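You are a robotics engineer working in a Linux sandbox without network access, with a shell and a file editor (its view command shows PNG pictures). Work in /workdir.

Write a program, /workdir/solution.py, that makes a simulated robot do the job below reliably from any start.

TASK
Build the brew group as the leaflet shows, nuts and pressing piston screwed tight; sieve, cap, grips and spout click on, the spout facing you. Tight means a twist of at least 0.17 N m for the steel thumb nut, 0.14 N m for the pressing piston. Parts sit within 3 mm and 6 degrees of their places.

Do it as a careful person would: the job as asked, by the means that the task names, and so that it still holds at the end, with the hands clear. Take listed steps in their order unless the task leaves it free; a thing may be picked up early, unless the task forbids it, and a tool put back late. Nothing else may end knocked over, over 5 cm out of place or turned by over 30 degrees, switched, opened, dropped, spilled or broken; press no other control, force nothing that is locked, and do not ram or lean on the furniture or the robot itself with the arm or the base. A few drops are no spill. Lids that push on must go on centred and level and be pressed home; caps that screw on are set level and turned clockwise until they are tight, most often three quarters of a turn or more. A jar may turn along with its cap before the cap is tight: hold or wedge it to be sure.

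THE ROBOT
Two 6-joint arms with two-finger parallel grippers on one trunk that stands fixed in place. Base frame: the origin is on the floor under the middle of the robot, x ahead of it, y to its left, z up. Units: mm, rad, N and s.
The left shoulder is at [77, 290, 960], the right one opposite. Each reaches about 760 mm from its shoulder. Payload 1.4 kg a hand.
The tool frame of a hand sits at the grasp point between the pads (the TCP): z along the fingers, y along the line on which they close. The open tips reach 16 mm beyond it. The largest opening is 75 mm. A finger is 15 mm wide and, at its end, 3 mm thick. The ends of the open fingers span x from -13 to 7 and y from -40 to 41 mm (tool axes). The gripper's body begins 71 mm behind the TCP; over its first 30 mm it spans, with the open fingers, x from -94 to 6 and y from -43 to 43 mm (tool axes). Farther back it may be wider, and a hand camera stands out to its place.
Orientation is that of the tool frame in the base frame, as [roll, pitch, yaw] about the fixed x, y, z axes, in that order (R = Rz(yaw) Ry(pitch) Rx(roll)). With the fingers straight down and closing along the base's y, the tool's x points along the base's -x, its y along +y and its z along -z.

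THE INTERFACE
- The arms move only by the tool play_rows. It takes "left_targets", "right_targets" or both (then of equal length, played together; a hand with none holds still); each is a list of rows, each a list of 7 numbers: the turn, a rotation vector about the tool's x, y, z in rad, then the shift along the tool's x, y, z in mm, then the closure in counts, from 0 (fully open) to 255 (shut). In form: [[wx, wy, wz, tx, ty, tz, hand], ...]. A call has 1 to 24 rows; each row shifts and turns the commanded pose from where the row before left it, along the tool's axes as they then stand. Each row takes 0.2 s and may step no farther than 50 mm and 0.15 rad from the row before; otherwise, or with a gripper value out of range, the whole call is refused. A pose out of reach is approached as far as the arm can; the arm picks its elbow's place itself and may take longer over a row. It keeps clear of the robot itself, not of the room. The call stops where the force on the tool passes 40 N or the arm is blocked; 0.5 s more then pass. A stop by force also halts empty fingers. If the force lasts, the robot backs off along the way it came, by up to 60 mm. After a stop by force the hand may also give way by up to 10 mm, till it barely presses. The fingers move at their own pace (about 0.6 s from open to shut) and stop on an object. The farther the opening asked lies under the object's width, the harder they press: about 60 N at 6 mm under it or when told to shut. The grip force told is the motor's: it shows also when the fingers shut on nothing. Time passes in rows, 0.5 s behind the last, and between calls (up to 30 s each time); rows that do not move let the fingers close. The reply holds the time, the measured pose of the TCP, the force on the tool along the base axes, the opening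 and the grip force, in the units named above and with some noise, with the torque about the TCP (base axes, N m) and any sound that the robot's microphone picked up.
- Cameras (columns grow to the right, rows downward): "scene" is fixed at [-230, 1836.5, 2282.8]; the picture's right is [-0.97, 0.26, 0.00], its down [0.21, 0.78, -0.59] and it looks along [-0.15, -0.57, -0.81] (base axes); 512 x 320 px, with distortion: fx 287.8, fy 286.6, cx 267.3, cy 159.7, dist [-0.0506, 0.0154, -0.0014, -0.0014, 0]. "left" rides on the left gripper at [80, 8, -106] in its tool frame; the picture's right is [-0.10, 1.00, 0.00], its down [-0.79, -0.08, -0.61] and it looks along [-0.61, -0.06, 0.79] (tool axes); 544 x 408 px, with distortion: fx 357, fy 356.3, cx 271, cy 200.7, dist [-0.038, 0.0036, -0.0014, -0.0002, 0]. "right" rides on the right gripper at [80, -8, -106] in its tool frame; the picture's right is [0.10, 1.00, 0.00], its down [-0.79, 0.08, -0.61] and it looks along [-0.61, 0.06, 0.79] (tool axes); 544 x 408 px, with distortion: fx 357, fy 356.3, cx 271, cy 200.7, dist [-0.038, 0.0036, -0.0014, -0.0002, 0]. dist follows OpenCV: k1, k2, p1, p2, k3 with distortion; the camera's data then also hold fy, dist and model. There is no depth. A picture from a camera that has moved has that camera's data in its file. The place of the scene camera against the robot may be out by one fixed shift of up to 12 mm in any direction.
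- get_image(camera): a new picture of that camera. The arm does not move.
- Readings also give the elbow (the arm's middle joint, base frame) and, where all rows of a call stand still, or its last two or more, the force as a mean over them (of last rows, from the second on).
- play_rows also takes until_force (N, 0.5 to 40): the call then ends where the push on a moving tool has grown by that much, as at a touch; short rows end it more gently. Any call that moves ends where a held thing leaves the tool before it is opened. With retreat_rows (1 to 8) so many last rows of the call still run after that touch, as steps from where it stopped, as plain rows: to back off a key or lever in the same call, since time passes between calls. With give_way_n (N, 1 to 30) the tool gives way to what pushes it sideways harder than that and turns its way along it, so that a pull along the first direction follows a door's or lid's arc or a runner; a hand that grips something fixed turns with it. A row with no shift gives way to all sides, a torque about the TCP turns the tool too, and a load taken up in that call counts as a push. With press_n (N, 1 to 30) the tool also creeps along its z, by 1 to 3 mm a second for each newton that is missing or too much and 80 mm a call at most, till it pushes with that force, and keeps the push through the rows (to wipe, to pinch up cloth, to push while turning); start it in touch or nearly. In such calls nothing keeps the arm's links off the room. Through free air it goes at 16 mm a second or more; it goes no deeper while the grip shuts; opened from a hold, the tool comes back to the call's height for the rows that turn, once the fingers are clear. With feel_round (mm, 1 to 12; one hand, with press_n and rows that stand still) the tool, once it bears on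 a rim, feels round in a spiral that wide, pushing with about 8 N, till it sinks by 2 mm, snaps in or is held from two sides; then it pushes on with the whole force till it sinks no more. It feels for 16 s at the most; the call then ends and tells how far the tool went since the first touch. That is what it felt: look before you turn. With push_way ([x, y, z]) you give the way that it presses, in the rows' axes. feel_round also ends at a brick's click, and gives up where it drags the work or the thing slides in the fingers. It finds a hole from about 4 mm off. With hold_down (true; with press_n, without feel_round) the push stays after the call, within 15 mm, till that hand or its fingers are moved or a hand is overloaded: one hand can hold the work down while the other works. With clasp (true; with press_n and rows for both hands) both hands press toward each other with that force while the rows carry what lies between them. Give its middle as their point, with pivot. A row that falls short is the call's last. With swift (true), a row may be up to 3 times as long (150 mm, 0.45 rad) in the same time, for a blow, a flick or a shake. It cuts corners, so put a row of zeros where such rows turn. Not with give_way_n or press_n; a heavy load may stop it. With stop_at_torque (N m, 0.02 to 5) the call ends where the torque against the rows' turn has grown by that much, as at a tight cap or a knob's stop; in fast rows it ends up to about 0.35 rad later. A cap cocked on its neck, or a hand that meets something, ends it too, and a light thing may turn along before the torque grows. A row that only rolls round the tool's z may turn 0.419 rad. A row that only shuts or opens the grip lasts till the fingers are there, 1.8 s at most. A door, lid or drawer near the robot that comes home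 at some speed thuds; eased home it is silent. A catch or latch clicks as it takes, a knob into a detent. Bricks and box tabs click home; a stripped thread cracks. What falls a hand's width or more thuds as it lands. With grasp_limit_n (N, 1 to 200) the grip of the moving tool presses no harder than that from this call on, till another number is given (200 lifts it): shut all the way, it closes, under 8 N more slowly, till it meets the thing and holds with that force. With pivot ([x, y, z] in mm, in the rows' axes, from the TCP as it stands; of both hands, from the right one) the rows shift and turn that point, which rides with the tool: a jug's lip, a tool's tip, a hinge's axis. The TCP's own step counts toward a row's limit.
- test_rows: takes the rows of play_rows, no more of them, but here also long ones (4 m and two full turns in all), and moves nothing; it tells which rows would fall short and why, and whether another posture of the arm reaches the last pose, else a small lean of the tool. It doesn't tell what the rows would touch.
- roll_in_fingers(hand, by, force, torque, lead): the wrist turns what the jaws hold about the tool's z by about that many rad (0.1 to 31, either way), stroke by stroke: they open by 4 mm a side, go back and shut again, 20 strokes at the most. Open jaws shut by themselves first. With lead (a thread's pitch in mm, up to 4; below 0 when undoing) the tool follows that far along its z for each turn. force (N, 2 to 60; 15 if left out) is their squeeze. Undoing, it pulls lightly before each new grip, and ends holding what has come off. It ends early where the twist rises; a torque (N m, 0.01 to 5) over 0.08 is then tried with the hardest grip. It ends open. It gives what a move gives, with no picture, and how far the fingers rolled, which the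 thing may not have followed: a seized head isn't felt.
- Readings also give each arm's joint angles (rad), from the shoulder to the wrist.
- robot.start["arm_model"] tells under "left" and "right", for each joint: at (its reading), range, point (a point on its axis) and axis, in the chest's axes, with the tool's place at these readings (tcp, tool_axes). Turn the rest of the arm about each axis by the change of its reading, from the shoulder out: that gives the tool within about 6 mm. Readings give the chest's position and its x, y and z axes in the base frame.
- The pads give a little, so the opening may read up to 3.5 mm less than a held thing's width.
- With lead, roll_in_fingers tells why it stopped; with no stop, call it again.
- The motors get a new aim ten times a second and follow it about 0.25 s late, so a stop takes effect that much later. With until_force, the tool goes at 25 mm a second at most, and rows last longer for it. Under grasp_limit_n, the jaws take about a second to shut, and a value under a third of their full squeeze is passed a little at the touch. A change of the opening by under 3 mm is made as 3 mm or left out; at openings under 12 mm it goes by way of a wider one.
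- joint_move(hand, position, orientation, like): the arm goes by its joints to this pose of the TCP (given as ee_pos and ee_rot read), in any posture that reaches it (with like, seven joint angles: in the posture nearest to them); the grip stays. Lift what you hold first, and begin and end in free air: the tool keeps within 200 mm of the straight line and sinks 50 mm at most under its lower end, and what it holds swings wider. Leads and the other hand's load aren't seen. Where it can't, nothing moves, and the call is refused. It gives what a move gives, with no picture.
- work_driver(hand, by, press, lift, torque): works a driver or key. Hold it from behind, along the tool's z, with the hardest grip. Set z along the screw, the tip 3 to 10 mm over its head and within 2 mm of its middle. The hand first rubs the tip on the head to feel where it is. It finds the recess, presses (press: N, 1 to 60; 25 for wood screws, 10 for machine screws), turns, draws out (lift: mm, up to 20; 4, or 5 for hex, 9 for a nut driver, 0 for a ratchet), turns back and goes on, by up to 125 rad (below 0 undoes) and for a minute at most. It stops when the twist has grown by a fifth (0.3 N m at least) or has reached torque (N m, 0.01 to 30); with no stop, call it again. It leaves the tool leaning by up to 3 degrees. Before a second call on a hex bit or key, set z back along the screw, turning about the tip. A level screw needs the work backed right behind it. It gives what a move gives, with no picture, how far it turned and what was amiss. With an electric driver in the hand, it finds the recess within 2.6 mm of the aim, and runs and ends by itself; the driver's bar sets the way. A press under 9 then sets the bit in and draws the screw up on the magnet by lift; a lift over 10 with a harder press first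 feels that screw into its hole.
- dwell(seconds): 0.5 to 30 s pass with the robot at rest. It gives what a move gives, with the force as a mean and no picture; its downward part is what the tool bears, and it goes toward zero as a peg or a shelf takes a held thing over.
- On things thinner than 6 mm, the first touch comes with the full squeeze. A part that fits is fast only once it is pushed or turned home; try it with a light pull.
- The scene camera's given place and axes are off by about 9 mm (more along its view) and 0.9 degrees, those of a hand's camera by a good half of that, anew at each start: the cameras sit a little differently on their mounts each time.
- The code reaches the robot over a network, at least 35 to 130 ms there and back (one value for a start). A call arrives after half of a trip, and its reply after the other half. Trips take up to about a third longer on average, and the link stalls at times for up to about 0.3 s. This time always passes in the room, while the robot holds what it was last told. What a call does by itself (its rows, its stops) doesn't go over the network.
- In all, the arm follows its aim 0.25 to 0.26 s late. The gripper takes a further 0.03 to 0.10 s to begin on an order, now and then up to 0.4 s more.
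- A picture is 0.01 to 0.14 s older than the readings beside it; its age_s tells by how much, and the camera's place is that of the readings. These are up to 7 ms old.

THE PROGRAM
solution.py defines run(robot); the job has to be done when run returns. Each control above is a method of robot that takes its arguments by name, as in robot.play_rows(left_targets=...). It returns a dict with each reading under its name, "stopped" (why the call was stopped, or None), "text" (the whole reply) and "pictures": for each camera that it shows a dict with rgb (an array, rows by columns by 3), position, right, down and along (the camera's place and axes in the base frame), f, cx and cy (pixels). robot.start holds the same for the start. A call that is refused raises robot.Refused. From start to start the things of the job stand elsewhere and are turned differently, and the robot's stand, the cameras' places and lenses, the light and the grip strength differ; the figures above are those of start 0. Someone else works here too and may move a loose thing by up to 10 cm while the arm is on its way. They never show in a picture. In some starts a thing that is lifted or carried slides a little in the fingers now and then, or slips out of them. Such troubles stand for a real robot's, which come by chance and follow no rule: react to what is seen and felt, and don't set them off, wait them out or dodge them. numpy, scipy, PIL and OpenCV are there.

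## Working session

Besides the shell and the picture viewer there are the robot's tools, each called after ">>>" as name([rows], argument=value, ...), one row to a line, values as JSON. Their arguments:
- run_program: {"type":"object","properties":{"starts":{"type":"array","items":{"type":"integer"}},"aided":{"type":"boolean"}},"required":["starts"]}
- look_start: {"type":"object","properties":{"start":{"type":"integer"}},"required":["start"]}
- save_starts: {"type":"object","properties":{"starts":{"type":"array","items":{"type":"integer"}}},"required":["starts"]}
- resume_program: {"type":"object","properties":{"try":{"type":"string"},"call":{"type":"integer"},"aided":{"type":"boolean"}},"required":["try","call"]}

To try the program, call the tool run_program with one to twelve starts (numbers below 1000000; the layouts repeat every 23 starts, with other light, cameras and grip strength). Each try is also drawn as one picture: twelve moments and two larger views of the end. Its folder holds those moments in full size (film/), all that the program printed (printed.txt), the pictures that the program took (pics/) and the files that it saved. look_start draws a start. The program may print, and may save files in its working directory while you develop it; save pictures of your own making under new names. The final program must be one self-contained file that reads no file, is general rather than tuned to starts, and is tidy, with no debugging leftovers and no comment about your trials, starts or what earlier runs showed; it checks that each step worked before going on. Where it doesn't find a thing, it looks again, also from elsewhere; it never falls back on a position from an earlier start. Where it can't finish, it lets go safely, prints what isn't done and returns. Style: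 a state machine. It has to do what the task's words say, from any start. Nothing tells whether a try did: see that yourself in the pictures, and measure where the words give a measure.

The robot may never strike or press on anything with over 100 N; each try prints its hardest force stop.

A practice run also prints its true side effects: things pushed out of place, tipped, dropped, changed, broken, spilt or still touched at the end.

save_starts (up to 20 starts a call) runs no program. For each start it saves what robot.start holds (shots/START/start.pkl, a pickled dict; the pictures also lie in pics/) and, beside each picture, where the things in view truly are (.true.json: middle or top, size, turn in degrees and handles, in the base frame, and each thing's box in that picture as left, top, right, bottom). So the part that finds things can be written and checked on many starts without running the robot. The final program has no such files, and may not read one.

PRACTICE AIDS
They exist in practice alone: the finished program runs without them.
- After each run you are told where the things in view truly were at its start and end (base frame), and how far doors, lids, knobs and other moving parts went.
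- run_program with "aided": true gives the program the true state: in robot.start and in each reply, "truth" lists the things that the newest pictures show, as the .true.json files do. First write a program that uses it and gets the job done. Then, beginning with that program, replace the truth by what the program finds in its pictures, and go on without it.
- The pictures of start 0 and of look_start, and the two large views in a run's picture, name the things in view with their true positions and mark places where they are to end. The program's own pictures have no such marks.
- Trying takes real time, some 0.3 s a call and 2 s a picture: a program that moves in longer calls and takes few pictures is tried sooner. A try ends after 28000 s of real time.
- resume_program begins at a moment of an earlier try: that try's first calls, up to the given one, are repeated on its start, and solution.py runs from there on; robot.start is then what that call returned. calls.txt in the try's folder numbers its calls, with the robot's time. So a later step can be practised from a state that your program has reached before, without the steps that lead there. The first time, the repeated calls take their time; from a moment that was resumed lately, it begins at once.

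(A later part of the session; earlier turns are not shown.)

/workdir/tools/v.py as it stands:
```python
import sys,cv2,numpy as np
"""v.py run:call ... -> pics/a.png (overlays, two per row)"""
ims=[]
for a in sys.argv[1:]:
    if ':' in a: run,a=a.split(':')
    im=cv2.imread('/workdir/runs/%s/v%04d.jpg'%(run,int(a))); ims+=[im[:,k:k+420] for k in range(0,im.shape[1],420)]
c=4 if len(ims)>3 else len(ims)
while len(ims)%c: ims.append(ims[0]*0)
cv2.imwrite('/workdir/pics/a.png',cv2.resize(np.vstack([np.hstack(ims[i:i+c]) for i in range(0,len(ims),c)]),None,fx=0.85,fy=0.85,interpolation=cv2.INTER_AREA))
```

```bash
cd /workdir; cat src/j_space.py; grep -n "HAND_BALLS" -A3 src/c1_gripper.py; cat tools/dev.py | head -60; grep -h "meet the other" runs/0[23]*/out.txt | wc -l;  grep -l "meet the other" runs/0[23]*/out.txt
```

```text
# ---------------------------------------------------------------- free space, paths and viewpoints

TRUNK = (box((-140, 152), (-450, 450), (0, 958)), box((-60, 45), (-45, 45), (0, 2000)))
AMPLE = 20.0
HAND_CORNERS = np.r_[PALM.extremes[::4], CAMERA_ARM.pieces[1].corners, [(-94, y, -54) for y in (-45, 45)]]


def hand_pose(p, heading, pitch=0.0, lean=0.0):
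    """Fingers down and their backs toward the heading, then pitched toward the heading."""
    return pose(p) @ turn(Z, heading) @ turn(X, lean) @ turn(Y, np.pi - pitch)


def parking(arm):
    return arm.joints_for(hand_pose((290, 440 * SIDE[arm.hand], 990), 0.2 * SIDE[arm.hand]))


class Space:
    """What one arm has to keep clear of."""

    def __init__(self, arm, bench, but=None, balls=()):
        """Balls cover the other arm."""
        self.arm, self.bench, self.balls = arm, bench, list(balls)
        self.graze, self.give = 2, 0  # how far the fingertips may reach into the floor, and the hand into things: the arm yields
        self.margin = 4  # how much larger than it is the gripper's body counts
        clouds = [thing.cloud for thing in bench.things if thing is not but and thing is not arm.held]
        self.points = np.concatenate([bench.holders, *clouds])
        self.tree = cKDTree(self.points)

    def gap(self, solid, T, points):
        """How far a solid is from the points, up to what is ample."""
        local = apply(inv(T), points)
        local = local[(abs(local - solid.middle) < solid.half + AMPLE).all(1)]
        return solid.distance(local).min() + self.give if len(local) else AMPLE

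    def finger_gap(self, tool, width, points):
        return min(self.gap(solid, tool @ T, points) for solid, T in self.arm.shapes(width)[:2])

    def sunk(self, tool, width):
        """How far the fingers would reach into the floor."""
        return max(0, *[-self.height(apply(tool @ T, solid.extremes)) for solid, T in self.arm.shapes(width)[:2]])

    def height(self, points):
        """How far the lowest of the points is above the table, the boards and the foreign things."""
        floor = on_plan(self.bench.clutter, points)
        if points[:, 2].min() < BOARD_TOP + 2 * AMPLE:
            floor = np.maximum(floor, self.bench.ground(points, 2))
        return (points[:, 2] - floor).min()

    def clearance(self, q, width=None):
        """The room round the arm, its hand and what it holds."""
        arm, T = self.arm, self.arm.true_pose(q)
        centres, radii = arm.balls(q)
        gaps = [AMPLE, (self.tree.query(centres[5:12], distance_upper_bound=100)[0] - radii[5:12]).min() + 3 - 2 * self.margin,
                self.height(centres[5:12] - radii[5:12, None] * (Z - 0.7 * X))]
        gaps += [(piece.distance(centres[7:]) - radii[7:]).min() - 5 for piece in TRUNK]
        gaps += [(np.linalg.norm(centres[:, None] - c, axis=2) - radii[:, None] - r).min() - 30 for c, r in self.balls]
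        if min(gaps) < 0:
            return min(gaps)
        low, high = (centres - radii[:, None])[12:].min(0) - AMPLE, (centres + radii[:, None])[12:].max(0) + AMPLE
        points = self.points[self.points[:, 2] > low[2]]
        points = points[((points > low) & (points < high)).all(1)]
        for k, (solid, place) in enumerate(arm.shapes(width)):
            margin, graze = (0, self.graze) if k < 2 else (self.margin, -4)
            gaps += [self.gap(solid, T @ place, points) - margin, self.height(apply(T @ place, solid.extremes)) + graze]
        if arm.held:
            cloud = apply(T @ arm.in_hand, arm.held.solid.cloud[::3])
            gaps += [self.tree.query(cloud, distance_upper_bound=AMPLE)[0].min() - 2, self.height(cloud)]
            gaps += [(np.linalg.norm(cloud[::5, None] - c, axis=2) - r).min() for c, r in self.balls]
        return min(gaps)

    def passable(self, a, b, ends, margin):
        """Whether a straight joint path is free. Near the ends of the whole way it may be as tight as they are."""
        path = np.array(stepped(self.arm.hand, [a, b], 12, 0.08))
        for q in path[np.argsort(np.arange(len(path)) * 0.618 % 1)]:
            here = self.arm.true_pose(q)[:3, 3]
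            if self.clearance(q) < min(margin, *[gap - 1.5 + 0.12 * np.linalg.norm(here - end) for end, gap in ends]):
                return False
        return True

    def over(self, q):
        """Postures above a posture, some of them drawn back toward the shoulder."""
        T = self.arm.true_pose(q)
        back = unit((SHOULDERS[self.arm.hand] - T[:3, 3]) * [1, 1, 0])
        moves = [up * Z + inward * back for up, inward in ((35, 0), (80, 0), (40, 60), (140, 0), (110, 70), (190, 60), (190, 150))]
        moves += [-60 * T[:3, 2], (0, 90 * SIDE[self.arm.hand], 12), (60, 170 * SIDE[self.arm.hand], 90)]
        postures = self.arm.rough_joints(np.array([pose(move) @ T for move in moves]))
        postures[:, 3] = postures[:, 3].clip(-1.48, 1.48)
        return [*postures[leeway(postures) > 0.03], q - [0, 0.3, 0, 0, 0, 0]]

    def path(self, goal, patient=True):
        """A free way from where the arm is to a goal, or None. Where the usual postures fail, random ones join them."""
        ends, home = np.array([self.arm.q, goal]), parking(self.arm)
        nodes = [*ends, *self.over(ends[0]), *self.over(goal), *[np.r_[q[0], home[1:]] for q in ends]]
        for count in (0, 60, 150) if patient else (0,):
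            moves = RANDOM.normal(0, 50, (count, 3)) + 40 * Z
            scattered = [self.arm.rough_joints(pose(move) @ self.arm.true_pose(q)) for move in moves for q in ends]
            nodes += [q for q in scattered if leeway(q) > 0.05 and self.clearance(q) > 6][:count // 3]
            if (way := self.shortest(np.array(nodes), 5 if count else 12)) is not None:
                return way
        return None

    def shortest(self, nodes, margin):
        """The shortest free way from the first posture to the second, or None."""
        ends = [(self.arm.true_pose(q)[:3, 3], self.clearance(q)) for q in nodes[:2]]
        lengths = np.linalg.norm((nodes[:, None] - nodes) * [4, 4, 3, 2, 2, 1], axis=2) + 0.2
        ways, done = [(0.0, 0.0, [0])], set()
        while ways:
            _, length, way = heapq.heappop(ways)
            if way[-1] in done or len(way) > 1 and not self.passable(*nodes[way[-2:]], ends, margin):
                continue
            if way[-1] == 1:
                return nodes[way[1:]]
            done.add(way[-1])
            for k in set(range(len(nodes))) - done:
                heapq.heappush(ways, (length + lengths[way[-1], k] + lengths[k, 1] * (k != 1), length + lengths[way[-1], k], way + [k]))
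        return None

    def viewpoint(self, points, distance, cameras=(), elevation=50, screens=()):
        """A posture from which the hand's camera sees the points well, and from another side than other cameras."""
        arm, middle = self.arm, points.mean(0)
        sight = unit([0, -0.14, 1])
        options = np.array(list(itertools.product(range(-165, 180, 15), range(-30, 55, 10), (1, 1.2, 1.5, 1.9))))
        poses = np.array([hand_pose(middle, heading * DEG, pitch * DEG) @ pose(-apply(arm.mount, scale * distance * sight))
                          for heading, pitch, scale in options])
        postures, eyes = arm.rough_joints(poses), (poses @ arm.mount)[:, :3, 3]
        costs = 1.5 * np.log(options[:, 2]) + abs(60 - options[:, 1] - elevation) / 90 + 0.05 * abs(postures[:, 5])
        for camera in cameras:
            costs += 1.5 * (unit(eyes - middle) @ unit(camera[:3, 3] - middle)) ** 4
        best = np.inf, None
        for k in np.argsort(costs):
            if costs[k] < best[0] and leeway(postures[k]) > 0.07 and all(self.clearance(postures[k], w) > 14 for w in (WIDEST, 24)):
                hidden = View(None, [Link(pose(eyes[k]))], screens).hidden(points).mean()
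                best = min(best, (costs[k] + 2 * hidden, postures[k]), key=first)
        return best


48:HAND_BALLS = np.array([(-44, 0, -125, 45), (-44, 0, -75, 72), (-12, 0, -15, 48), (88, 0, -117, 35), (35, 0, -117, 25)], float)
49-
50-
"""dev helpers: loads src/*.py into one namespace"""
import os
os.environ.setdefault('OMP_NUM_THREADS','1'); os.environ.setdefault('OPENBLAS_NUM_THREADS','1')
import glob,pickle,json,time,sys
for _f in sorted(glob.glob('/workdir/src/*.py')): exec(compile(open(_f).read(),_f,'exec'))
np.set_printoptions(suppress=True,linewidth=170,precision=2)
def camT(d): return pose(d['position'],Rotation.from_matrix(np.c_[d['right'],d['down'],d['along']]).as_matrix())
def toolT(s,h): return pose(s[h+'_ee_pos'],Rotation.from_euler('xyz',s[h+'_ee_rot']).as_matrix())
def overlay(view,sc=2,crop=None,items=None,gamma=0.7,pad=25,size=None,text=None):
    im=(255*(view.picture.rgb[...,::-1]/255.)**gamma).astype(np.uint8); P=[]
    for it in (items if items is not None else [i for i in view.shown if i.weight]):
        e=view.edges(it,3000)
        if len(e[0]): P.append((view.traced(it,e)[1],e[3]))
    x0,y0,x1,y1=0,0,544,408
    if crop is not None:
        c=view.picture.project(apply(inv(chained(view.camera))@chained(crop.links),crop.solid.extremes)).clip(0,[544,408])
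        m=(c.min(0)+c.max(0))/2; r=int(max(np.ptp(c,axis=0))/2+pad); x0,y0=int(m[0]-r),int(m[1]-r); x1,y1=x0+2*r,y0+2*r
        im=cv2.copyMakeBorder(im,400,400,400,400,0)[y0+400:y1+400,x0+400:x1+400]
        if size: sc=size/(2*r)
    im=cv2.resize(im,(round((x1-x0)*sc),round((y1-y0)*sc)),interpolation=cv2.INTER_CUBIC)
    for px,rim in P:
        for p,r in zip(((px-[x0,y0]+0.5)*sc).astype(int),rim):
            if 0<=p[0]<im.shape[1] and 0<=p[1]<im.shape[0]: im[p[1]:p[1]+1+(sc>2.5),p[0]:p[0]+1+(sc>2.5)]=(0,255,0) if r else (255,0,255)
    im=im[::-1,::-1].copy()
    if text: cv2.putText(im,text,(3,13),0,0.45,(0,0,0),3); cv2.putText(im,text,(3,13),0,0.45,(0,255,255),1)
    return im
def sheet(ims,cols,name='/workdir/pics/a.png'):
    ims=list(ims)
    while len(ims)%cols: ims.append(ims[0]*0)
    cv2.imwrite(name,np.vstack([np.hstack(ims[i:i+cols]) for i in range(0,len(ims),cols)]))
def load(run):
    _,pics,start=pickle.load(open(f'/workdir/runs/{run}/log.pkl','rb')); truth={}
    for r in [start]+pics:
        for t in r['truth']: truth.setdefault(t['name'],{})[tuple(t['centre'])]=t
    return pics,start,{k:list(v.values()) for k,v in truth.items()}
def truthT(t): return shift(*t['centre'][:2],t['foot_top_z'][0])@turn(Z,t['yaw']*DEG)
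def coarse(view,link,reach=48,rolls=(-6,-4,-2,0,2,4,6),step=3):
    """turn the camera link so that the edges match"""
    best=None; T0=link.T.copy(); E=[(it,view.edges(it,150)) for it in view.shown if it.weight]
    for r in rolls:
        link.T=T0@turn(Z,r*DEG)
        tr=[view.traced(it,e) for it,e in E if len(e[0])]
        if not tr: link.T=T0; return 0
        px=np.concatenate([t[1] for t in tr]); n=np.concatenate([t[2] for t in tr])
        s,sc=view.best_shift(px,n,reach,step)
        if best is None or sc>best[0]:
            a,b=view.picture.rays([px.mean(0),px.mean(0)+s]); best=sc,link.T@pose(R=swing(b,a))
    link.T=best[1]; return best[0]
def fit_params(build,P,free,views,items,rounds=(3,2,2,1.5,1.5,1.5),psig=1.0):
    """joint fit of shape parameters and links; items: Shown objects that use build(P)"""
    for reach in rounds:
        S=build(P)
        for it in items: it.solid=S
        Sp=[build({**P,k:P[k]+0.01}) for k in free]
        links={id(l):l for v in views for it in v.shown if it.weight for l in v.camera+it.links if l.information is not None}
        slots={k:slice(6*i,6*i+6) for i,k in enumerate(links)}; n=6*len(links); N=n+len(free)
        H=np.zeros((N,N)); g=np.zeros(N); H[n:,n:]=np.eye(len(free))/psig**2*5; tot=[]
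        for k,l in links.items(): H[slots[k],slots[k]]+=l.information; g[slots[k]]+=l.information@offset(l.T,l.prior)
        for v in views:
            for it in v.shown:
26
runs/023_start10/out.txt
runs/028_start14/out.txt
runs/029_start34/out.txt
runs/029_start39/out.txt
runs/030_start23/out.txt
runs/030_start37/out.txt
runs/030_start53/out.txt
runs/030_start57/out.txt
```

```bash
cd /workdir; cat src/k_grasp.py
```

```text
# ---------------------------------------------------------------- grasps

HOLDS = {  # where the fingers may close on a part: point, direction, width, how far the tips reach past, and a cost
    "ejector piston": [((0, 0, 41.5), X, 29.5, 3.5, 0), ((0, 0, 31.6), X, 37.6, 6, 0.3)],
    "locking pin": [((0, 0, 53), X, 13.9, 2, 0), ((0, 0, 50), X, 13.9, -0.5, 0.4), ((0, 0, 30.1), Z, 60.2, 3, 2),
                    ((0, 0, 31), X, 8.8, 2, 2)],
    "piston ring": [((s * 16.6, 0, 5), X, 5.8, 0.9, 0) for s in (1, -1)],
    "sieve": [((0, 0, 4), X, 37.8, 3.5, 0), ((0, 0, 4), X, 37.8, 2, 0.5)],
    "cylinder": [((0, 0, 41), Y, 52, 7, 0), ((0, 0, 26), Y, 47.1, 6, 0.7)],
    "spring": [((0, 0, 50), X, 13.4, 6, 0), ((0, 0, 42), X, 13.4, 4, 0.5)],
    "side frame": [((0, 0, 94), Y, 51.8, 10, 0.3), ((0, 0, 80), Y, 51.8, 1.5, 1)] + [((0, y, 96), X, 5.8, 4, 0) for y in (-19, 19)],
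    "head plate": [((x, 0, 6.5), Y, 57.5, 4, abs(x) / 40) for x in (0, -25, 25, -50, 50)]
    + [((s * 45.8, 0, 5.5), X, 60.4, 1.5, 1.8) for s in (1, -1)] + [((s * 45, 0, 7), X, 62, 2, 3) for s in (1, -1)],
    "thumb nut": [((0, 0, 10), X, 24.6, 4, 0)],
    "pressing piston": [((0, 0, 52), X, 27.8, 7, 0), ((0, 0, 27.7), X, 46, 6, 1.5)],
    "plunger": [((0, 0, 26), X, 11.8, 4, 0), ((0, 0, 22), X, 11.8, 3, 0.5), ((0, 0, 15), Z, 30, 3, 2)],
    "cap": [((0, 0, 8), X, 23.9, 5, 0)],
    "spout": [((0, 0, 10), X, 15.8, 6, 0), ((0, -12, 14.1), Y, 39.8, 2.5, 1)],
    "grip": [((0, 0, 7.3), Y, 30, 4, 0), ((0, 0, 7.3), X, 14, 4, 0.3)],
}
NO_WAY = 12  # the cost of a pose from which a part cannot go straight to its seat
Grasp = collections.namedtuple("Grasp", "T width cost")
Move = collections.namedtuple("Move", "cost arm grasp pick opening goal")


@functools.cache
def grasps(kind):
    """The tool poses, in a part's frame, that hold it with nothing but the pads touching."""
    found, tilts = [], np.arange(-180, 180, 6 if kind == "locking pin" else 10) * DEG
    for point, axis, width, depth, cost in HOLDS[kind]:
        down = X if axis[2] else -Z
        for sign, tilt in itertools.product((1, -1) if kind in NOT_ROUND or axis[2] else (1,), tilts):
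            T = pose(point, np.c_[np.cross(sign * axis, down), sign * axis, down]) @ turn(Y, tilt) @ shift(0.2 * depth - 1, 0, depth - TIP)
            cloud = apply(inv(T), SOLIDS[kind].cloud)
            margin = np.where(abs(cloud[:, 1]) > width / 2 + 1.2, 1.8, -0.4)
            fingers = min((FINGERS["left", s].distance(cloud - s * width / 2 * Y) - margin).min() for s in (1, -1))
            if fingers > 0 and cloud[cloud[:, 0] < 110, 2].min() > -56:
                found.append(Grasp(T, width, cost))
    return found


def alike(kind, T):
    """All the poses in which a part lies just as it does at T."""
    if kind not in NOT_ROUND:
        T = T @ turn(Z, np.arctan2(T[2, 1], T[2, 0]) + np.pi / 2)
    poses = T @ symmetries(kind)
    if kind in EITHER_WAY_UP:
        poses = np.concatenate([poses, poses @ shift(z=2 * SOLIDS[kind].middle[2]) @ turn(X, np.pi)])
    return poses


def steady_rests(kind, now):
    """The rests to lay a part down in, none worse than its present one, each in the ways that differ to the fingers."""
    found = []
    for rest in rests(kind):
        rolls = kind not in NOT_ROUND and abs(rest[2, 2]) < 0.99
        steady = sum(falls_back(kind, rest, turn(axis, 7 * DEG) @ rest) for axis in (X, Y, -X, -Y)) >= 3
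        if (steady or rolls) and lean_of(kind, rest) < lean_of(kind, now) + 20 * DEG:
            found += list(alike(kind, rest)[::1 if kind in NOT_ROUND else 12 if rolls else 24])
    return found


def strain(arm, tools, ways):
    """How awkward tool poses are for an arm that also has to get away from them along the ways; inf where it cannot."""
    costs, downward = np.full(tools.shape[:-2], np.inf), (tools[..., 2, 2] < 0) & (abs(tools[..., 2, 1]) < 0.5)
    tools = tools[downward]
    postures = arm.rough_joints(tools)
    spare = np.min([leeway(postures)] + [leeway(arm.rough_joints(pose(way) @ tools)) + 0.03 for way in ways], 0)
    lowest = (tools[:, 2, :3] @ HAND_CORNERS.T).min(1) + tools[:, 2, 3]
    cost = (3 * (0.25 - spare).clip(0) + 0.08 * postures[:, 5] ** 2 + 0.3 * postures[:, 4] ** 2
            + 0.6 * np.arccos(-tools[:, 2, 2].clip(-1, 1)) ** 2 + 3 * tools[:, 2, 1] ** 2)
    costs[downward] = np.where((spare > 0.08) & (lowest > TABLE + 4), cost, np.inf)
    return costs


def tightness(space, tool, way, width):
    """The least clearance along a straight way from a tool pose."""
    least = AMPLE
    for share in np.linspace(0, 1, int(np.linalg.norm(way) / 18) + 2):
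        least = min(least, space.clearance(space.arm.rough_joints(pose(share * way) @ tool), width))
        if least < 0:
            break
    return least


def cheapest(costs, surcharge, limit=np.inf, most=40):
    """The least cost and its index, where a surcharge that takes time to reckon is added as needed."""
    best = limit, None
    for k in np.argsort(costs)[:most]:
        if costs[k] < best[0] - 0.05:
            best = min(best, (costs[k] + surcharge(k), k), key=first)
    return best if best[1] is not None else (np.inf, None)


def askew(tools, yaw, roll):
    """Tool poses that are turned about their fingertips: round the vertical, and so that one finger is the higher."""
    turned = turn(Z, yaw * DEG) @ tools @ turn(X, roll * DEG)
    turned[..., :3, 3] = tools[..., :3, 3] + PAD[2, 3] * (tools - turned)[..., :3, 2]
    return turned


class Picks:
    """The ways to pick a part up as it lies. Bold ones are askew, pass close by things or stop short at a board's edge."""

    def __init__(self, spaces, grasps_, thing, bold=False):
        self.spaces, self.grasps, self.cloud = {arm: copy.copy(space) for arm, space in spaces.items()}, grasps_, thing.cloud
        for space in self.spaces.values():
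            space.graze, space.margin, space.give = (9, 1.5, 3) if bold else (4, 4, 0)
        yaws = (0, -12, 12, -25, 25, -38, 38)[:1 if not bold else 3 if thing.solid.radius > 35 else 7]
        twists = list(itertools.product(yaws, (0, -12, 12) if bold else (0,)))
        square = alike(thing.kind, thing.T) @ np.array([grasp.T for grasp in grasps_])[:, None]
        self.tools = np.concatenate([askew(square, *twist) for twist in twists], 1)
        own = np.add.outer([grasp.cost for grasp in grasps_], np.abs(twists).sum(1).repeat(square.shape[1]) / 20)
        self.strain = {arm: own if arm.held else strain(arm, self.tools, [LIFT * Z]) + own for arm in spaces}
        self.best = functools.cache(self.best)

    def opening(self, arm, tool, width):
        """A surcharge for a tight spot, and how wide to open the fingers there."""
        best, space = (np.inf, 0), self.spaces[arm]
        if arm.held:
            return 0, width
        shut = min(space.finger_gap(tool, width + 2 * spare, space.points) for spare in (0, 3))
        for spare in (10, 6, 3.5) + (14,) * bool(space.give) if shut > 0.5 else ():
            opening = min(width + 2 * spare, WIDEST)
            gap = min(tightness(space, tool, LIFT * Z, opening), 2 * space.finger_gap(tool, opening, self.cloud) - space.give)
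            cost = 0.05 * max(5 + space.give - gap, 0) ** 2 + 0.1 * max(5 - shut, 0) + 0.08 * abs(10 - spare)
            cost += 0.3 * space.sunk(tool, opening)
            best = min(best, (cost if gap > 0.5 else np.inf, opening))
            if gap > 4 + space.give or gap < -8:
                break
        return best

    def best(self, arm, g):
        return cheapest(self.strain[arm][g], lambda k: self.opening(arm, self.tools[g, k], self.grasps[g].width)[0], most=60)

    def move(self, cost, arm, g, goal):
        tool = self.tools[g, self.best(arm, g)[1]]
        return Move(cost, arm, self.grasps[g], tool, self.opening(arm, tool, self.grasps[g].width)[1], goal)


class Handling:
    """The ways in which the arms can take one part and bring it to its seat, or to a better place on the bench."""

    def __init__(self, arms, bench, thing, step, seat):
        """A part in hand keeps its grasp."""
        self.bench, self.thing, self.kind, self.grasps = bench, thing, thing.kind, grasps(thing.kind)
        if holders := [arm for arm in arms if arm.held is thing]:
            arms, self.grasps = holders, [Grasp(inv(arm.in_hand), arm.width + 1, 0) for arm in holders]
        self.holds = np.array([grasp.T for grasp in self.grasps])[:, None]
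        self.spaces = {arm: Space(arm, bench, thing) for arm in arms}
        self.pairs = list(itertools.product(arms, range(len(self.grasps))))
        self.way_in = (step.depth + 22 - 12 * seat[2, 2]) * seat[:3, 2]
        self.places = seat @ shift(z=0 if step.torque else step.proud) @ symmetries(self.kind) @ self.holds
        tilt = np.arccos(-self.places[..., 2, 2].clip(-1, 1))
        self.place_strain = {arm: strain(arm, self.places, [self.way_in]) + step.fuss * tilt ** 2 for arm in arms}
        for costs in self.place_strain.values() if step.torque else ():  # room for the first quarter turn
            costs += sum(np.roll(costs - costs.min(1, keepdims=True, initial=99), k, 1).clip(0, 0.6) for k in (2, 4, 6))
        self.place, self.picks = functools.cache(self.place), Picks(self.spaces, self.grasps, thing)

    def place(self, arm, g):
        def surcharge(k):
            for raised in (0, 3):
                tool, width = shift(z=raised) @ self.places[g, k], self.grasps[g].width
                gap = min(tightness(self.spaces[arm], tool, self.way_in, width + spare) for spare in (0, 2 * LET_GO))
                if gap > 0.5:
                    return 0.2 * max(6 - gap, 0) + raised
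            return np.inf
        return cheapest(self.place_strain[arm][g], surcharge)

    def to_seat(self, T=None):
        """The best move straight to the seat, as the part lies or from another pose, or None. Its goal is counted from the seat."""
        picks = self.picks if T is None else Picks(self.spaces, self.grasps, Thing(self.kind, T))
        least = np.array([picks.strain[arm][g].min() + self.place_strain[arm][g].min() for arm, g in self.pairs])

        def surcharge(k):
            cost = self.place(*self.pairs[k])[0]
            return cost + picks.best(*self.pairs[k])[0] - least[k] if np.isfinite(cost) else cost

        cost, k = cheapest(least, surcharge, most=80)
        return None if k is None else picks.move(cost, *self.pairs[k], symmetries(self.kind)[self.place(*self.pairs[k])[1]])

    def free_spots(self, allowed):
        """Level places with room round them: some handy for each arm, and one between them."""
        bench, radius = self.bench, self.thing.solid.radius
        taken = np.zeros(PLAN.shape[:2], bool)
        taken[cells_of(next(iter(self.spaces.values())).points)] = True
        ground = bench.ground(PLAN)
        level = np.maximum(depth_in(ground > TABLE), depth_in(ground == TABLE))
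        room = np.minimum(depth_in(~taken), bench.room - 10) - radius
        worth = np.where(allowed & (level > radius + 8) & (room > 12), 5 * room.clip(None, 50), -np.inf)
        for anchor in ((430, 290), (430, -270), (400, 0), (360, 330), (360, -300)):
            cell = np.unravel_index((worth - np.linalg.norm(PLAN[..., :2] - anchor, axis=2)).argmax(), worth.shape)
            if np.isfinite(worth[cell]):
                yield np.r_[PLAN[cell][:2], ground[cell]]
            worth[np.linalg.norm(PLAN - PLAN[cell], axis=2) < 60] = -np.inf

    def prospects(self, poses):
        """What it would cost to bring the part to its seat from each of the poses; where it cannot be, how it leans."""
        tools = np.array([alike(self.kind, T) for T in poses])[:, None] @ self.holds
        own = np.array([grasp.cost for grasp in self.grasps])
        costs = [strain(arm, tools, [LIFT * Z]).min(2) + own + [self.place(arm, g)[0] for g in range(len(own))]
                 for arm in self.spaces]
        return np.minimum(np.min(costs, (0, 2)), NO_WAY + 4 * lean_of(self.kind, poses[0]))

    def to_bench(self, allowed=True, bold=False, limit=np.inf):
        """The best move to a place on the bench, or None. A part may be let go tilted where it drops into its rest."""
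        picks = Picks(self.spaces, self.grasps, self.thing, True) if bold else self.picks
        options, extremes, onward = [], self.thing.solid.extremes, {}
        for spot, rest in itertools.product(self.free_spots(allowed), steady_rests(self.kind, self.thing.T)):
            poses = np.array([standing(*spot, yaw) @ rest for yaw in np.arange(0, 360, 20) * DEG])
            rested = poses[:1] if self.kind not in NOT_ROUND and abs(rest[2, 2]) > 0.99 else poses
            after = np.resize(self.prospects(rested), len(poses))
            for arm, g in self.pairs:
                least, axis = picks.strain[arm][g].min() + 0.5 * lean_of(self.kind, rest), (rest @ self.grasps[g].T)[:3, 1]
                for tilt in (0, -10, 10, -20, 20, -30, 30) if np.isfinite(least) and abs(axis[2]) < 0.5 else ():
                    tipped = turn(unit(axis * [1, 1, 0]), tilt * DEG) @ rest
                    if tilt == 0 or falls_back(self.kind, rest, turn(unit(axis * [1, 1, 0]), 1.4 * tilt * DEG) @ rest):
                        goals = poses @ inv(rest) @ shift(z=-apply(tipped, extremes)[:, 2].min()) @ tipped
                        costs = least + after + strain(arm, goals @ self.grasps[g].T, [LIFT * Z]) + abs(tilt) / 60
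                        options += [(costs[k], arm, g, goals[k], rested[k % len(rested)], after[k])
                                    for k in np.argsort(costs)[:5] if costs[k] < limit]

        def surcharge(k):
            _, arm, g, goal, T, prospect = options[k]
            extra = picks.best(arm, g)[0] - picks.strain[arm][g].min()
            if np.isfinite(extra):
                gap = tightness(self.picks.spaces[arm], goal @ self.grasps[g].T, LIFT * Z, min(self.grasps[g].width + 16, WIDEST))
                extra += 0.2 * max(6 - gap, 0) if gap > 0.5 else np.inf
            if np.isfinite(extra) and prospect < NO_WAY:
                if T.tobytes() not in onward:
                    onward[T.tobytes()] = move.cost if (move := self.to_seat(T)) else NO_WAY + 4 * lean_of(self.kind, T)
                extra += onward[T.tobytes()] - prospect
            return extra

        cost, k = cheapest(np.array([option[0] for option in options]), surcharge, limit, None)
        return None if k is None else picks.move(cost, *options[k][1:4])

    def detour(self, allowed=True, limit=np.inf):
        """A move to the bench for less than a limit, or None; a bold one only where it saves much."""
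        move = self.to_bench(allowed, False, limit)
        limit = move.cost if move else limit
        return limit > 7 and self.to_bench(allowed, True, limit - 2.5) or move

    def next_move(self):
        """The best move, or None, and whether it goes straight to the seat."""
        direct = self.to_seat()
        detour = None if direct and direct.cost < 3.3 else self.detour(limit=direct.cost - 1 if direct else np.inf)
        return detour or direct, bool(direct and not detour)

    def anyhow(self):
        """The easiest move that lays a held part on the bench, however it then comes to lie."""
        (arm, _), extremes = self.pairs[0], apply(inv(self.grasps[0].T), self.thing.solid.extremes)
        options = itertools.product(self.free_spots(True), range(-90, 91, 30), (-20, 0, 20, 40))
        tools = [hand_pose(spot, heading * DEG, pitch * DEG) for spot, heading, pitch in options]
        tools = np.array([shift(z=max(TIP, -(extremes @ T[2, :3]).min())) @ T for T in tools])
        goals = tools @ inv(self.grasps[0].T)
        costs = strain(arm, tools, [LIFT * Z]) + [lean_of(self.kind, T) for T in goals]
        return Move(costs.min(), arm, self.grasps[0], None, None, goals[costs.argmin()])
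```

```bash
cd /workdir; python3 tools/v.py 030_start53:550 553 559 571 2>&1 | tail -2
```

```text
(no output)
```

View /workdir/pics/a.png

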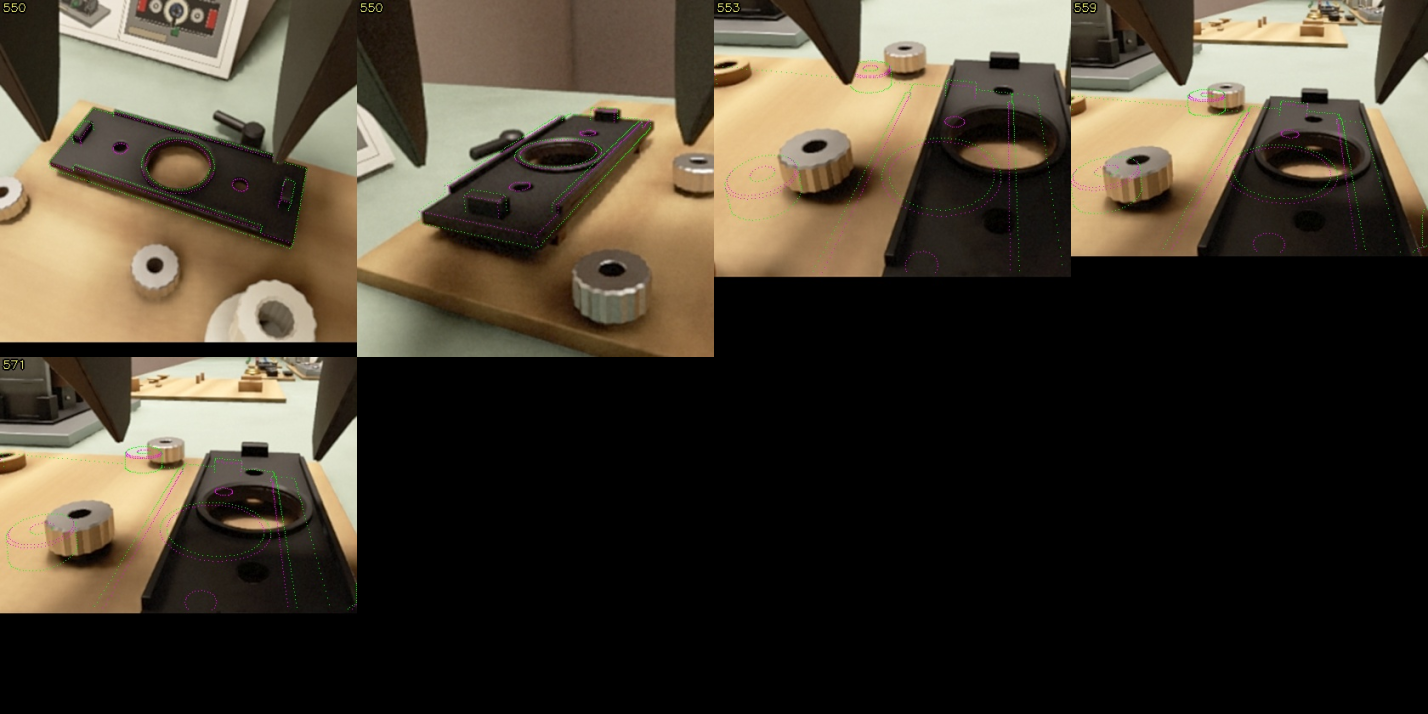

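```bash
cd /workdir; cat src/h_eyes.py; sed -n 60,200p tools/dev.py | grep -n -A14 -E "^def (ck|motion|run_shots)"
```

```text
# ---------------------------------------------------------------- pictures from the hands, and calibration

MODEL_NOISE = np.diag(sigmas(0.6, 0.15) ** 2)
COLOURS = {  # weights of the terms in colour_terms
    "table": (18.2, -70.8, 44.8, -2.8, 208.7, 70.9, -8.9, -100.2, -35.8, -0.8),
    "wood": (-0.8, 77.6, -77.9, -13.6, -206.0, -29.4, -6.7, -53.7, 13.2, 5.3),
    "light": (5.6, 50.7, 65.5, 8.6, -115.4, -121.6, -32.8, -1.2, -27.9, -3.9),
    "dark": (-0.5, 19.8, -6.3, 7.0, -129.4, -131.5, -22.9, -24.9, 19.2, 1.0),
    "green": (-12.2, -104.6, -133.4, 9.6, 116.2, 147.5, 9.5, -10.4, 25.4, -0.9),
    "orange": (15.3, -50.5, -12.8, -17.8, -10.9, -59.7, 51.6, 44.8, 21.6, 2.4),
    "brown": (-24.7, 135.5, 48.4, 7.4, -23.2, 21.3, -32.2, 3.4, -17.4, 1.2),
    "brass": (11.6, -42.2, -17.4, -6.5, -42.9, 106.2, 21.5, 105.0, -14.2, -2.7),
    "blue": (-3.6, -15.2, 51.5, 6.1, 36.1, -150.5, 6.5, 39.0, 35.7, -0.3),
    "red": (-8.9, -0.4, 37.8, 2.0, 166.7, 146.8, 14.3, -2.0, -19.8, -1.3),
}


def colour_features(picture):
    """Red and blue against green, and brightness, all on a log scale."""
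    return cv2.transform(np.log(picture.smooth + 8), np.array([[1, -1, 0], [0, -1, 1], [0.3, 0.5, 0.2]]))


def colour_terms(picture, tint):
    u, v, light = cv2.split(colour_features(picture) - np.float32([*tint, 0]))
    d = 6 - light
    u, v = u / d, v / d
    return np.stack([np.ones_like(u), u, v, d, u * u, u * v, u * d, v * v, v * d, d * d])


def table_tint(pictures):
    """The colour of the table as one camera renders it: the greenest dense cluster of hues."""
    colours = np.concatenate([colour_features(picture)[::6, ::6].reshape(-1, 3) for picture in pictures])
    hues = colours[colours[:, 2] > 4.6, :2]
    tint = np.median(hues[hues[:, 0] <= np.percentile(hues[:, 0], 25)], 0)
    for _ in range(3):
        tint = np.median(hues[(abs(hues - tint) < [0.025, 0.07]).all(1)], 0)
    return tint


class Shot:
    """A picture with the state of the arm that took it."""

    def __init__(self, picture, arm):
        self.picture, self.arm, self.bent, self.width = picture, arm, arm.bent, arm.width
        self.locate()

    def locate(self):
        """Takes up the arm's latest calibration."""
        self.tool = self.arm.true_pose(self.bent)
        self.camera = self.tool @ self.arm.mount

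    def view(self, shown, tool=None):
        tool = tool or Link(self.tool)
        fingers = [Shown(solid, [tool, Link(T)], 0) for solid, T in self.arm.shapes(self.width)[:3]]
        return View(self.picture, [tool, Link(self.arm.mount)], [*shown, *fingers])

    def screens(self, things, point, radius):
        """Those of the things that may hide some of a ball from the camera."""
        line = np.linspace(point, self.camera[:3, 3], 30)
        return [thing.shown(0) for thing in things
                if np.linalg.norm(line - thing.middle, axis=1).min() < thing.solid.radius + radius]

    def free(self):
        """One where the hand does not cover the picture, else zero."""
        free = np.ones((self.picture.height, self.picture.width), np.uint8)
        for solid, T in self.arm.shapes(self.width)[:3]:
            for piece in solid.pieces:
                if isinstance(piece, Hull):
                    pixels = self.picture.project(apply(inv(self.arm.mount) @ T, piece.corners))
                    cv2.fillConvexPoly(free, cv2.convexHull(pixels.round().astype(np.int32)), 0)
        return cv2.erode(free, np.ones((7, 7)), borderValue=0)

    def palette(self):
        odds = np.tensordot(np.float32(list(COLOURS.values())), colour_terms(self.picture, self.arm.tint), 1)
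        odds = np.exp((odds - odds.max(0)).clip(-20))
        return dict(zip(COLOURS, (odds * (255 / odds.sum(0))).astype(np.uint8) * self.free))

    def colours(self, *names):
        """For each pixel, how likely it has one of these colours."""
        return sum(self.palette[name] for name in names) / np.float32(255)

    def colours_at(self, pixels, names):
        return sum(self.picture.sample(pixels, self.palette[name]) / 255 for name in names)

    def pixels(self, points):
        return self.picture.project(apply(inv(self.camera).astype(np.float32), np.float32(points)))

    def floor_points(self, step):
        """Where the rays of a coarse grid of pixels meet the level of the table."""
        pixels = np.stack(np.meshgrid(*[np.arange(step / 2 - 0.5, size, step) for size in self.free.shape[::-1]]), -1)
        rays, eye = self.picture.rays(pixels) @ self.camera[:3, :3].T, self.camera[:3, 3]
        return (eye + rays * (TABLE - eye[2]) / rays[:, 2:].clip(None, -0.01)).reshape(*pixels.shape[:2], 3)

    def covered_by(self, thing):
        dots, pixels = np.zeros_like(self.free), self.pixels(thing.cloud)
        columns, rows = pixels[self.picture.inside(pixels)].round().astype(int).T
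        dots[rows, columns] = 1
        return cv2.dilate(dots, None, iterations=1 + int(750 / np.linalg.norm(self.camera[:3, 3] - thing.middle))) > 0

    def at(self, points, image):
        """What an image of this shot holds at points of the room; its rim stands for all that is out of view."""
        return self.picture.sample(self.pixels(points), image)


class ColourPicture:
    """A picture in which the only edges are those from some colours, inside, to others, outside."""

    def __init__(self, shot, inside, outside):
        self.picture, self.masks = shot.picture, np.dstack([shot.colours(*inside), shot.colours(*outside)])

    def __getattr__(self, name):
        return getattr(self.picture, name)

    def nearest_edges(self, pixels, normals, reach):
        steps = np.arange(-reach - 6, reach + 7)
        masks = cv2.blur(self.sample(pixels[:, None] + steps[:, None] * normals[:, None], self.masks), (13, 1))
        worth = masks[:, :-12, 0] * masks[:, 12:, 1]
        return steps[6 + worth.argmax(1)], (2 * worth.max(1) - 0.7).clip(0, 1)


def fit_mount(arm, shots):
    """Finds where the camera sits on its hand from the outline of the fingers."""
    nominal = nominal_mount(arm.hand)
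    outlines = [(shot.picture, *finger_outline(arm.hand, shot.width)) for shot in shots]

    def traced(picture, points, tangents, mount):
        pixels, onward = picture.project(apply(inv(mount), [points, points + 0.05 * tangents]))
        return pixels, unit((onward - pixels)[:, ::-1] * [1, -1])

    span = np.arange(-12, 12.1, 1.5)
    shifts, scores = np.array(list(itertools.product(span, span, 1.6 * span))), 0
    for picture, points, tangents in outlines:
        field = picture.sample(picture.project(apply(inv(nominal), points) - shifts[:, None]), picture.field(3))
        scores = scores + (field * doubled(traced(picture, points, tangents, nominal)[1])).sum((1, 2))
    mount = nominal @ pose(shifts[scores.argmax()])
    for reach in (8, 6, 4, 3, 2, 1.5, 1.5):
        normal = np.diag(sigmas((3, 3, 6), 0.3) ** -2)
        pull = normal @ offset(mount, nominal)
        for outline in outlines:
            pixels, normals = traced(*outline, mount)
            miss, clear = outline[0].nearest_edges(pixels, normals, reach)
            J = np.array([((traced(*outline, nudge(mount, 1e-4 * e))[0] - pixels) * normals).sum(1) for e in np.eye(6)]) / 1e-4
            weighted = J * outline[0].inside(pixels) * clear ** 2 / (1 + (miss / (0.4 * reach)) ** 2)
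            normal, pull = normal + weighted @ J.T, pull + weighted @ miss
        mount = nudge(mount, np.linalg.solve(normal, pull))
    arm.mount = mount


def colour_plan(shots, name):
    """For each cell of the plan, the share of the pictures that show a colour there, and their number."""
    seen = sum(shot.at(PLAN, shot.free) for shot in shots)
    return sum(shot.at(PLAN, shot.colours(name)) for shot in shots) / (seen + 0.3), seen


def rough_boards(shots):
    """Where the two boards lie, to a few centimetres."""
    (wood, _), (table, _) = colour_plan(shots, "wood"), colour_plan(shots, "table")
    score = cv2.blur(wood - 3 * table, (67, 73)) + 3 * cv2.blur(table, (93, 97))
    score[(PLAN[..., 0] < 340) | (PLAN[..., 0] > 620)] = -9
    boards = []
    for kind, low, high in (("parts board", 150, 520), ("fittings board", -420, -40)):
        band = np.where((PLAN[..., 1] > low) & (PLAN[..., 1] < high), score, -9)
        boards.append(Thing(kind, pose(PLAN.reshape(-1, 3)[band.argmax()])))
    return boards


class Sighting:
    """Where one picture puts the hand against a landmark, and how surely."""

    def __init__(self, shot, landmark, others, spread, reaches, picture=None):
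        self.shot, self.landmark = shot, landmark
        tool, item = Link(shot.tool, spread), Shown(PLANK if picture else landmark.solid, [Link(landmark.T)])
        others = [thing for thing in others if thing is not landmark]
        view = shot.view([item] + shot.screens(others, landmark.middle, landmark.solid.radius), tool)
        view.picture = picture or shot.picture
        fit([view], reaches, 200 if picture else 300)
        self.support, self.count = view.support(item)
        self.tool = inv(landmark.T) @ tool.T
        self.weight = inv(np.linalg.cholesky(tool.covariance * reaches[-1] ** 2 + MODEL_NOISE))


def calibrate(arms, sightings):
    """Adjusts the arms' errors and the landmarks' places until they agree with the sightings."""
    landmarks = {sighting.landmark: sighting.landmark.T for sighting in sightings}
    groups = [[sighting for sighting in sightings if sighting.shot.arm is arm] for arm in arms]
    start = np.ravel([(arm.errors - ERROR_MEAN) / ERROR_SPREAD for arm in arms])

    def misses(x):
        for (landmark, T), move in zip(landmarks.items(), x[len(start):].reshape(-1, 3)):
            landmark.T = T @ standing(50 * move[0], 50 * move[1], 0, 0.2 * move[2])
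        found = [x]
        for arm, group, errors in zip(arms, groups, x[:len(start)].reshape(len(arms), -1)):
            arm.calibrate(ERROR_MEAN + errors * ERROR_SPREAD)
            if group:
                twists = offset([s.landmark.T @ s.tool for s in group], arm.true_pose(np.array([s.shot.bent for s in group])))
                found += [s.weight @ twist for s, twist in zip(group, twists)]
        return np.concatenate(found)

    misses(least_squares(misses, np.r_[start, np.zeros(3 * len(landmarks))], loss="soft_l1", f_scale=2, ftol=1e-4).x)


50:def ck(run,n):
51-    import zlib,io
52-    Thing.__setstate__ = lambda s, d: s.__dict__.update(d, solid=SOLIDS[d['kind']])
53-    class U(pickle.Unpickler):
54-        def find_class(s,m,n): return globals()[n] if n in globals() and isinstance(globals()[n],type) else super().find_class(m,n)
55-    return U(io.BytesIO(zlib.decompress(open('/workdir/runs/%s/ck%04d.pkl'%(run,n),'rb').read()))).load()
56:def motion(run):
57-    f=open(f'/workdir/runs/{run}/motion.pkl','rb'); L=[]
58-    while True:
59-        try: L.append(pickle.load(f))
60-        except EOFError: return L
61:def run_shots(run,arms,only=None):
62-    """all hand pictures of a from-scratch run as Shots (with .n = call number)"""
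63-    calls=[int(l.split()[0]) for l in open(f'/workdir/runs/{run}/calls.txt') if 'get_image' in l]
64-    files=[f for f in sorted(glob.glob(f'/workdir/runs/{run}/pics/*_[lr]*.png'),key=lambda f:int(f.split('/')[-1].split('_')[0])) if '/000_' not in f]
65-    st=pickle.load(open('/workdir/shots/0/start.pkl','rb')); A={h:Arm(h,st) for h in HANDS}; L=motion(run); k=0; shots=[]
66-    for n,f in zip(calls[-len(files):],files):
67-        while k<len(L) and L[k][0]<n:
68-            _,h,q0,a0,aims,q1=L[k][:6]; a=A[h]; a.q=q0; s=SIDE[h]
69-            a.note({h+'_joint angles':[-s*q1[0],q1[1],0,q1[2],q1[3],s*q1[4]+np.pi/2,s*q1[5]],h+'_ee_pos':forward(h,q1)[:3,3],h+'_gripper_width':L[k][10] if len(L[k])>10 else 14},list(aims)); k+=1
70-        if only and n not in only: continue
71-        h=f.split('_')[-1][:-4]; d=json.load(open(f[:-3]+'json')); d['rgb']=cv2.imread(f)[...,::-1]
72-        s=Shot(Picture(d),A[h]); s.q,s.slack,s.aim=A[h].q,A[h].slack,A[h].aim; s.arm=arms[HANDS.index(h)]; s.n=n; s.locate(); shots.append(s)
73-    return shots
74-def offline_worker(run):
75-    """a Worker whose survey() gives the recorded survey pictures of a run"""
```

```bash
cd /workdir; grep -E "found|take|scores" runs/030_start53/out.txt | sed -E 's/scores \[[^]]*\]//' | cut -c1-170 | awk 'NR>18' | head -62
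```

```text
  68   found head plate 0.65 [594.0, -140.0, 762.0] yaw 90 lean 0 off [2.6, -0.3, -1.3] true yaw -90.0 tilt 0
  68   found cylinder 0.67 [479.0, 306.0, 770.0] yaw 90 lean 0 off [2.7, 1.3, 0.2] true yaw -90.0 tilt 0
  68   found side frame 0.88 [585.0, 396.0, 801.0] yaw 90 lean 0 off [3.7, 1.0, -0.0] true yaw -90.0 tilt 0
  68   found side frame 0.74 [584.0, 306.0, 801.0] yaw 90 lean 0 off [3.0, 1.0, -0.1] true yaw -90.0 tilt 0
  68   found pressing piston 0.58 [503.0, -211.0, 778.0] yaw 5 lean 0 off [2.0, -0.8, -0.3] true yaw -90.0 tilt 0
  68   found ejector piston 0.64 [340.0, 270.0, 763.0] yaw 1 lean 0 off [2.2, 2.0, 1.1] true yaw -123.0 tilt 0
  68   found sieve 0.85 [390.0, 477.0, 759.0] yaw 0 lean 0 off [3.7, 2.1, 0.5] true yaw -90.0 tilt 0
  68   found spring 0.74 [479.0, 402.0, 777.0] yaw 0 lean 0 off [3.4, 1.7, -0.1] true yaw -90.0 tilt 0
  68   found spring 0.69 [480.0, 462.0, 777.0] yaw 0 lean 0 off [3.8, 1.9, 0.1] true yaw -90.0 tilt 0
  68   found locking pin 0.66 [672.0, 256.0, 747.0] yaw -164 lean 90 off [2.3, 0.2, -0.2] true yaw -164.0 tilt 0
  68   found piston ring 0.87 [389.0, 407.0, 758.0] yaw 0 lean 0 off [3.4, 2.1, 0.0] true yaw -90.0 tilt 0
  68   found thumb nut 0.71 [534.0, -53.0, 755.0] yaw 4 lean 0 off [2.0, 0.4, 0.3] true yaw 42.0 tilt 0
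  68   found thumb nut 0.59 [526.0, -153.0, 755.0] yaw -1 lean 0 off [2.2, -0.4, 0.3] true yaw 31.0 tilt 0
  68   found cap 0.71 [443.0, -197.0, 760.0] yaw 2 lean 0 off [1.1, -0.6, -0.1] true yaw 136.0 tilt 0
  68   found grip 0.63 [552.0, -286.0, 755.0] yaw 161 lean 0 off [2.3, -1.3, 0.3] true yaw 162.0 tilt 0
  68   found grip 0.62 [337.0, -43.0, 747.0] yaw 159 lean 0 off [1.4, 0.9, 0.1] true yaw 160.0 tilt 0
  68   found spout 0.68 [650.0, -166.0, 748.0] yaw 164 lean 1 off [2.5, -1.2, -0.6] true yaw 165.0 tilt 0
  68   found plunger 0.75 [359.0, -104.0, 763.0] yaw 1 lean 0 off [1.5, 0.7, -0.2] true yaw 58.0 tilt 0
  72   found grip 0.59 [338.0, -42.0, 747.0] yaw 159 lean 0 off [1.8, 2.1, 0.1] true yaw 160.0 tilt 0
  76   take grip left 0.75 [-0.3, -1.7, -0.1]
  87   found base 0.64 [510.0, 103.0, 810.0] yaw 5 lean 0 off [3.5, -0.6, -0.0] true yaw 5.0 tilt 0
  98   found base 0.68 [469.0, 63.0, 810.0] yaw -16 lean 0 off [2.1, -0.2, 0.0] true yaw -16.0 tilt 0
 109   found base 0.61 [493.0, 118.0, 810.0] yaw -48 lean 0 off [2.4, 1.6, -0.0] true yaw -48.0 tilt 0
 121   found base 0.68 [461.0, 75.0, 810.0] yaw -78 lean 0 off [2.2, 1.2, 0.0] true yaw -78.0 tilt 0
 126   found ejector piston 0.65 [341.0, 270.0, 763.0] yaw 2 lean 0 off [2.9, 1.6, 1.1] true yaw -123.0 tilt 0
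 128   take ejector piston left 0.72 [-1.9, 0.4, 0.3]
 137    hand [-0.5, -2.8, 0.4, -0.8, 0.6, 0.0] shift [[0.67, 0.7, -0.44], [-0.47, -0.72, 0.8]] mine [3.0, 0.7, 69.5] true [2.4, 1.5, 70.0] tilt 1 z [787.0, 833.0]
 151   found locking pin 0.68 [675.0, 256.0, 747.0] yaw -165 lean 90 off [5.2, 0.3, -0.2] true yaw -164.0 tilt 0
 155   take locking pin left 0.56 [-1.9, 2.1, 0.6]
 169   found locking pin 0.7 [349.0, 201.0, 745.0] yaw -138 lean 90 off [2.2, 1.4, -1.7] true yaw -137.0 tilt 27
 172   take locking pin left 0.83 [0.5, -2.1, 0.5]
 184    hand [-0.39, -0.76, 0.72, -0.18, 0.38, 0.07] shift [[-0.3, 0.7, -1.1], [-0.3, -0.4, -0.5]] mine [5.7, -50.5, 26.2] true [5.7, -50.3, 28.0] tilt 34 z [758.0, 778.0
 215    hand [0.01, -0.01, 0.54, 0.12, -0.03, 0.03] shift [[-0.2, 0.4, -1.0], [0.6, -0.5, -1.1]] mine [6.8, -48.8, 26.6] true [6.3, -47.3, 28.0] tilt 33 z [759.0, 778.0]
 245   found base 0.62 [462.0, 73.0, 810.0] yaw -78 lean 0 off [2.6, -0.6, 0.1] true yaw -78.0 tilt 0
 256   found base 0.65 [413.0, 67.0, 810.0] yaw -107 lean 0 off [1.4, 1.5, 0.1] true yaw -107.0 tilt 0
 267   found base 0.63 [383.0, 90.0, 810.0] yaw -85 lean 0 off [1.7, 0.2, 0.1] true yaw -85.0 tilt 0
 279   found base 0.65 [376.0, 87.0, 810.0] yaw -90 lean 0 off [1.7, 2.5, 0.1] true yaw -90.0 tilt 0
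 282   take piston ring left 0.65 [0.03, -0.07, 0.57]
 292    hand [-0.2, -1.0, 1.4, 10.3, 0.1, -0.1] shift [[0.9, 0.7, -0.3], [-1.4, -0.1, 0.3]] mine [-1.8, 1.8, 70.6] true [-3.0, 1.0, 72.0] tilt 10 z [804.0, 819.0]
 295    hand [-0.1, 0.2, 0.5, -1.5, -0.1, 0.1] shift [[1.0, 0.4, 0.0], [-1.4, -0.1, 0.4]] mine [-3.2, 1.4, 70.1] true [-4.0, 1.0, 71.0] tilt 2 z [807.0, 815.0]
 386   take sieve left 0.56 [-0.6, -0.38, 0.76]
 397    hand [-0.1, -1.2, 0.3, -1.0, 0.4, 0.0] shift [[0.22, -0.07, 0.21], [-0.35, -0.18, -0.78]] mine [1.0, 0.7, 70.0] true [0.0, 0.0, 71.0] tilt 1 z [807.0, 815.0]
 414   found cylinder 0.68 [479.0, 306.0, 770.0] yaw 90 lean 0 off [3.1, 0.6, 0.3] true yaw -90.0 tilt 0
 417   take cylinder left 0.64 [-0.1, 1.1, -0.1]
 426    hand [0.55, -0.5, 0.5, -0.67, 0.15, -0.1] shift [[-0.4, 0.3, 0.0], [0.7, -0.6, 1.1]] mine [0.7, -1.0, 167.9] true [0.0, -1.0, 168.0] tilt 0 z [886.0, 931.0]
 438   take spring left 0.48 [-0.2, -1.7, 1.0]
 449    hand [0.0, -0.5, 1.0, -2.1, -0.1, -0.0] shift [[-0.05, 0.44, 0.29], [0.49, -0.48, 0.38]] mine [38.6, -0.5, 176.4] true [38.0, 0.0, 177.0] tilt 0 z [888.0, 946.0]
 459   take spring left 0.51 [0.2, -2.3, 1.0]
 471    hand [0.0, -0.4, 2.1, -2.4, -0.0, -0.0] shift [[-0.42, -0.09, 0.66], [0.09, 0.05, 0.65]] mine [-40.8, -1.3, 177.8] true [-41.0, -1.0, 176.0] tilt 0 z [887.0, 945.
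 489   take side frame left 0.92 [-0.0, -2.1, -0.2]
 501    hand [0.1, 0.5, 1.0, -0.2, -0.1, 0.1] shift [[0.38, -0.24, 0.08], [-0.84, -0.25, -0.11]] mine [56.8, 0.9, 100.5] true [56.0, 1.0, 101.0] tilt 1 z [788.0, 895.0]
 519   take side frame left 0.91 [1.2, -2.5, -0.1]
 531    hand [-0.4, -1.9, 0.5, -0.4, 0.2, 0.2] shift [[0.4, 0.2, 0.3], [-1.1, -1.0, -0.2]] mine [-54.5, 0.6, 99.5] true [-55.0, 0.0, 100.0] tilt 0 z [787.0, 894.0]
 550   found head plate 0.54 [593.0, -142.0, 762.0] yaw 90 lean 0 off [2.1, -2.2, -1.0] true yaw -90.0 tilt 0
 553   take head plate right 0.04 [-2.4, -0.6, -1.1]
 557   found head plate 0.62 [594.0, -141.0, 762.0] yaw 90 lean 0 off [3.2, -1.3, -1.1] true yaw -90.0 tilt 0
 559   take head plate right 0.03 [1.1, -0.3, 2.7]
 563   found head plate 0.62 [594.0, -141.0, 762.0] yaw 90 lean 0 off [3.0, -1.2, -1.2] true yaw -90.0 tilt 0
 565   take head plate right 0.03 [2.6, 0.7, 3.9]
 569   found head plate 0.63 [594.0, -141.0, 762.0] yaw 90 lean 0 off [3.2, -1.1, -1.2] true yaw -90.0 tilt 0
 571   take head plate right 0.04 [-0.6, -0.4, 2.1]
 575   found head plate 0.61 [594.0, -142.0, 762.0] yaw 90 lean 0 off [3.4, -1.6, -1.3] true yaw -90.0 tilt 0
```

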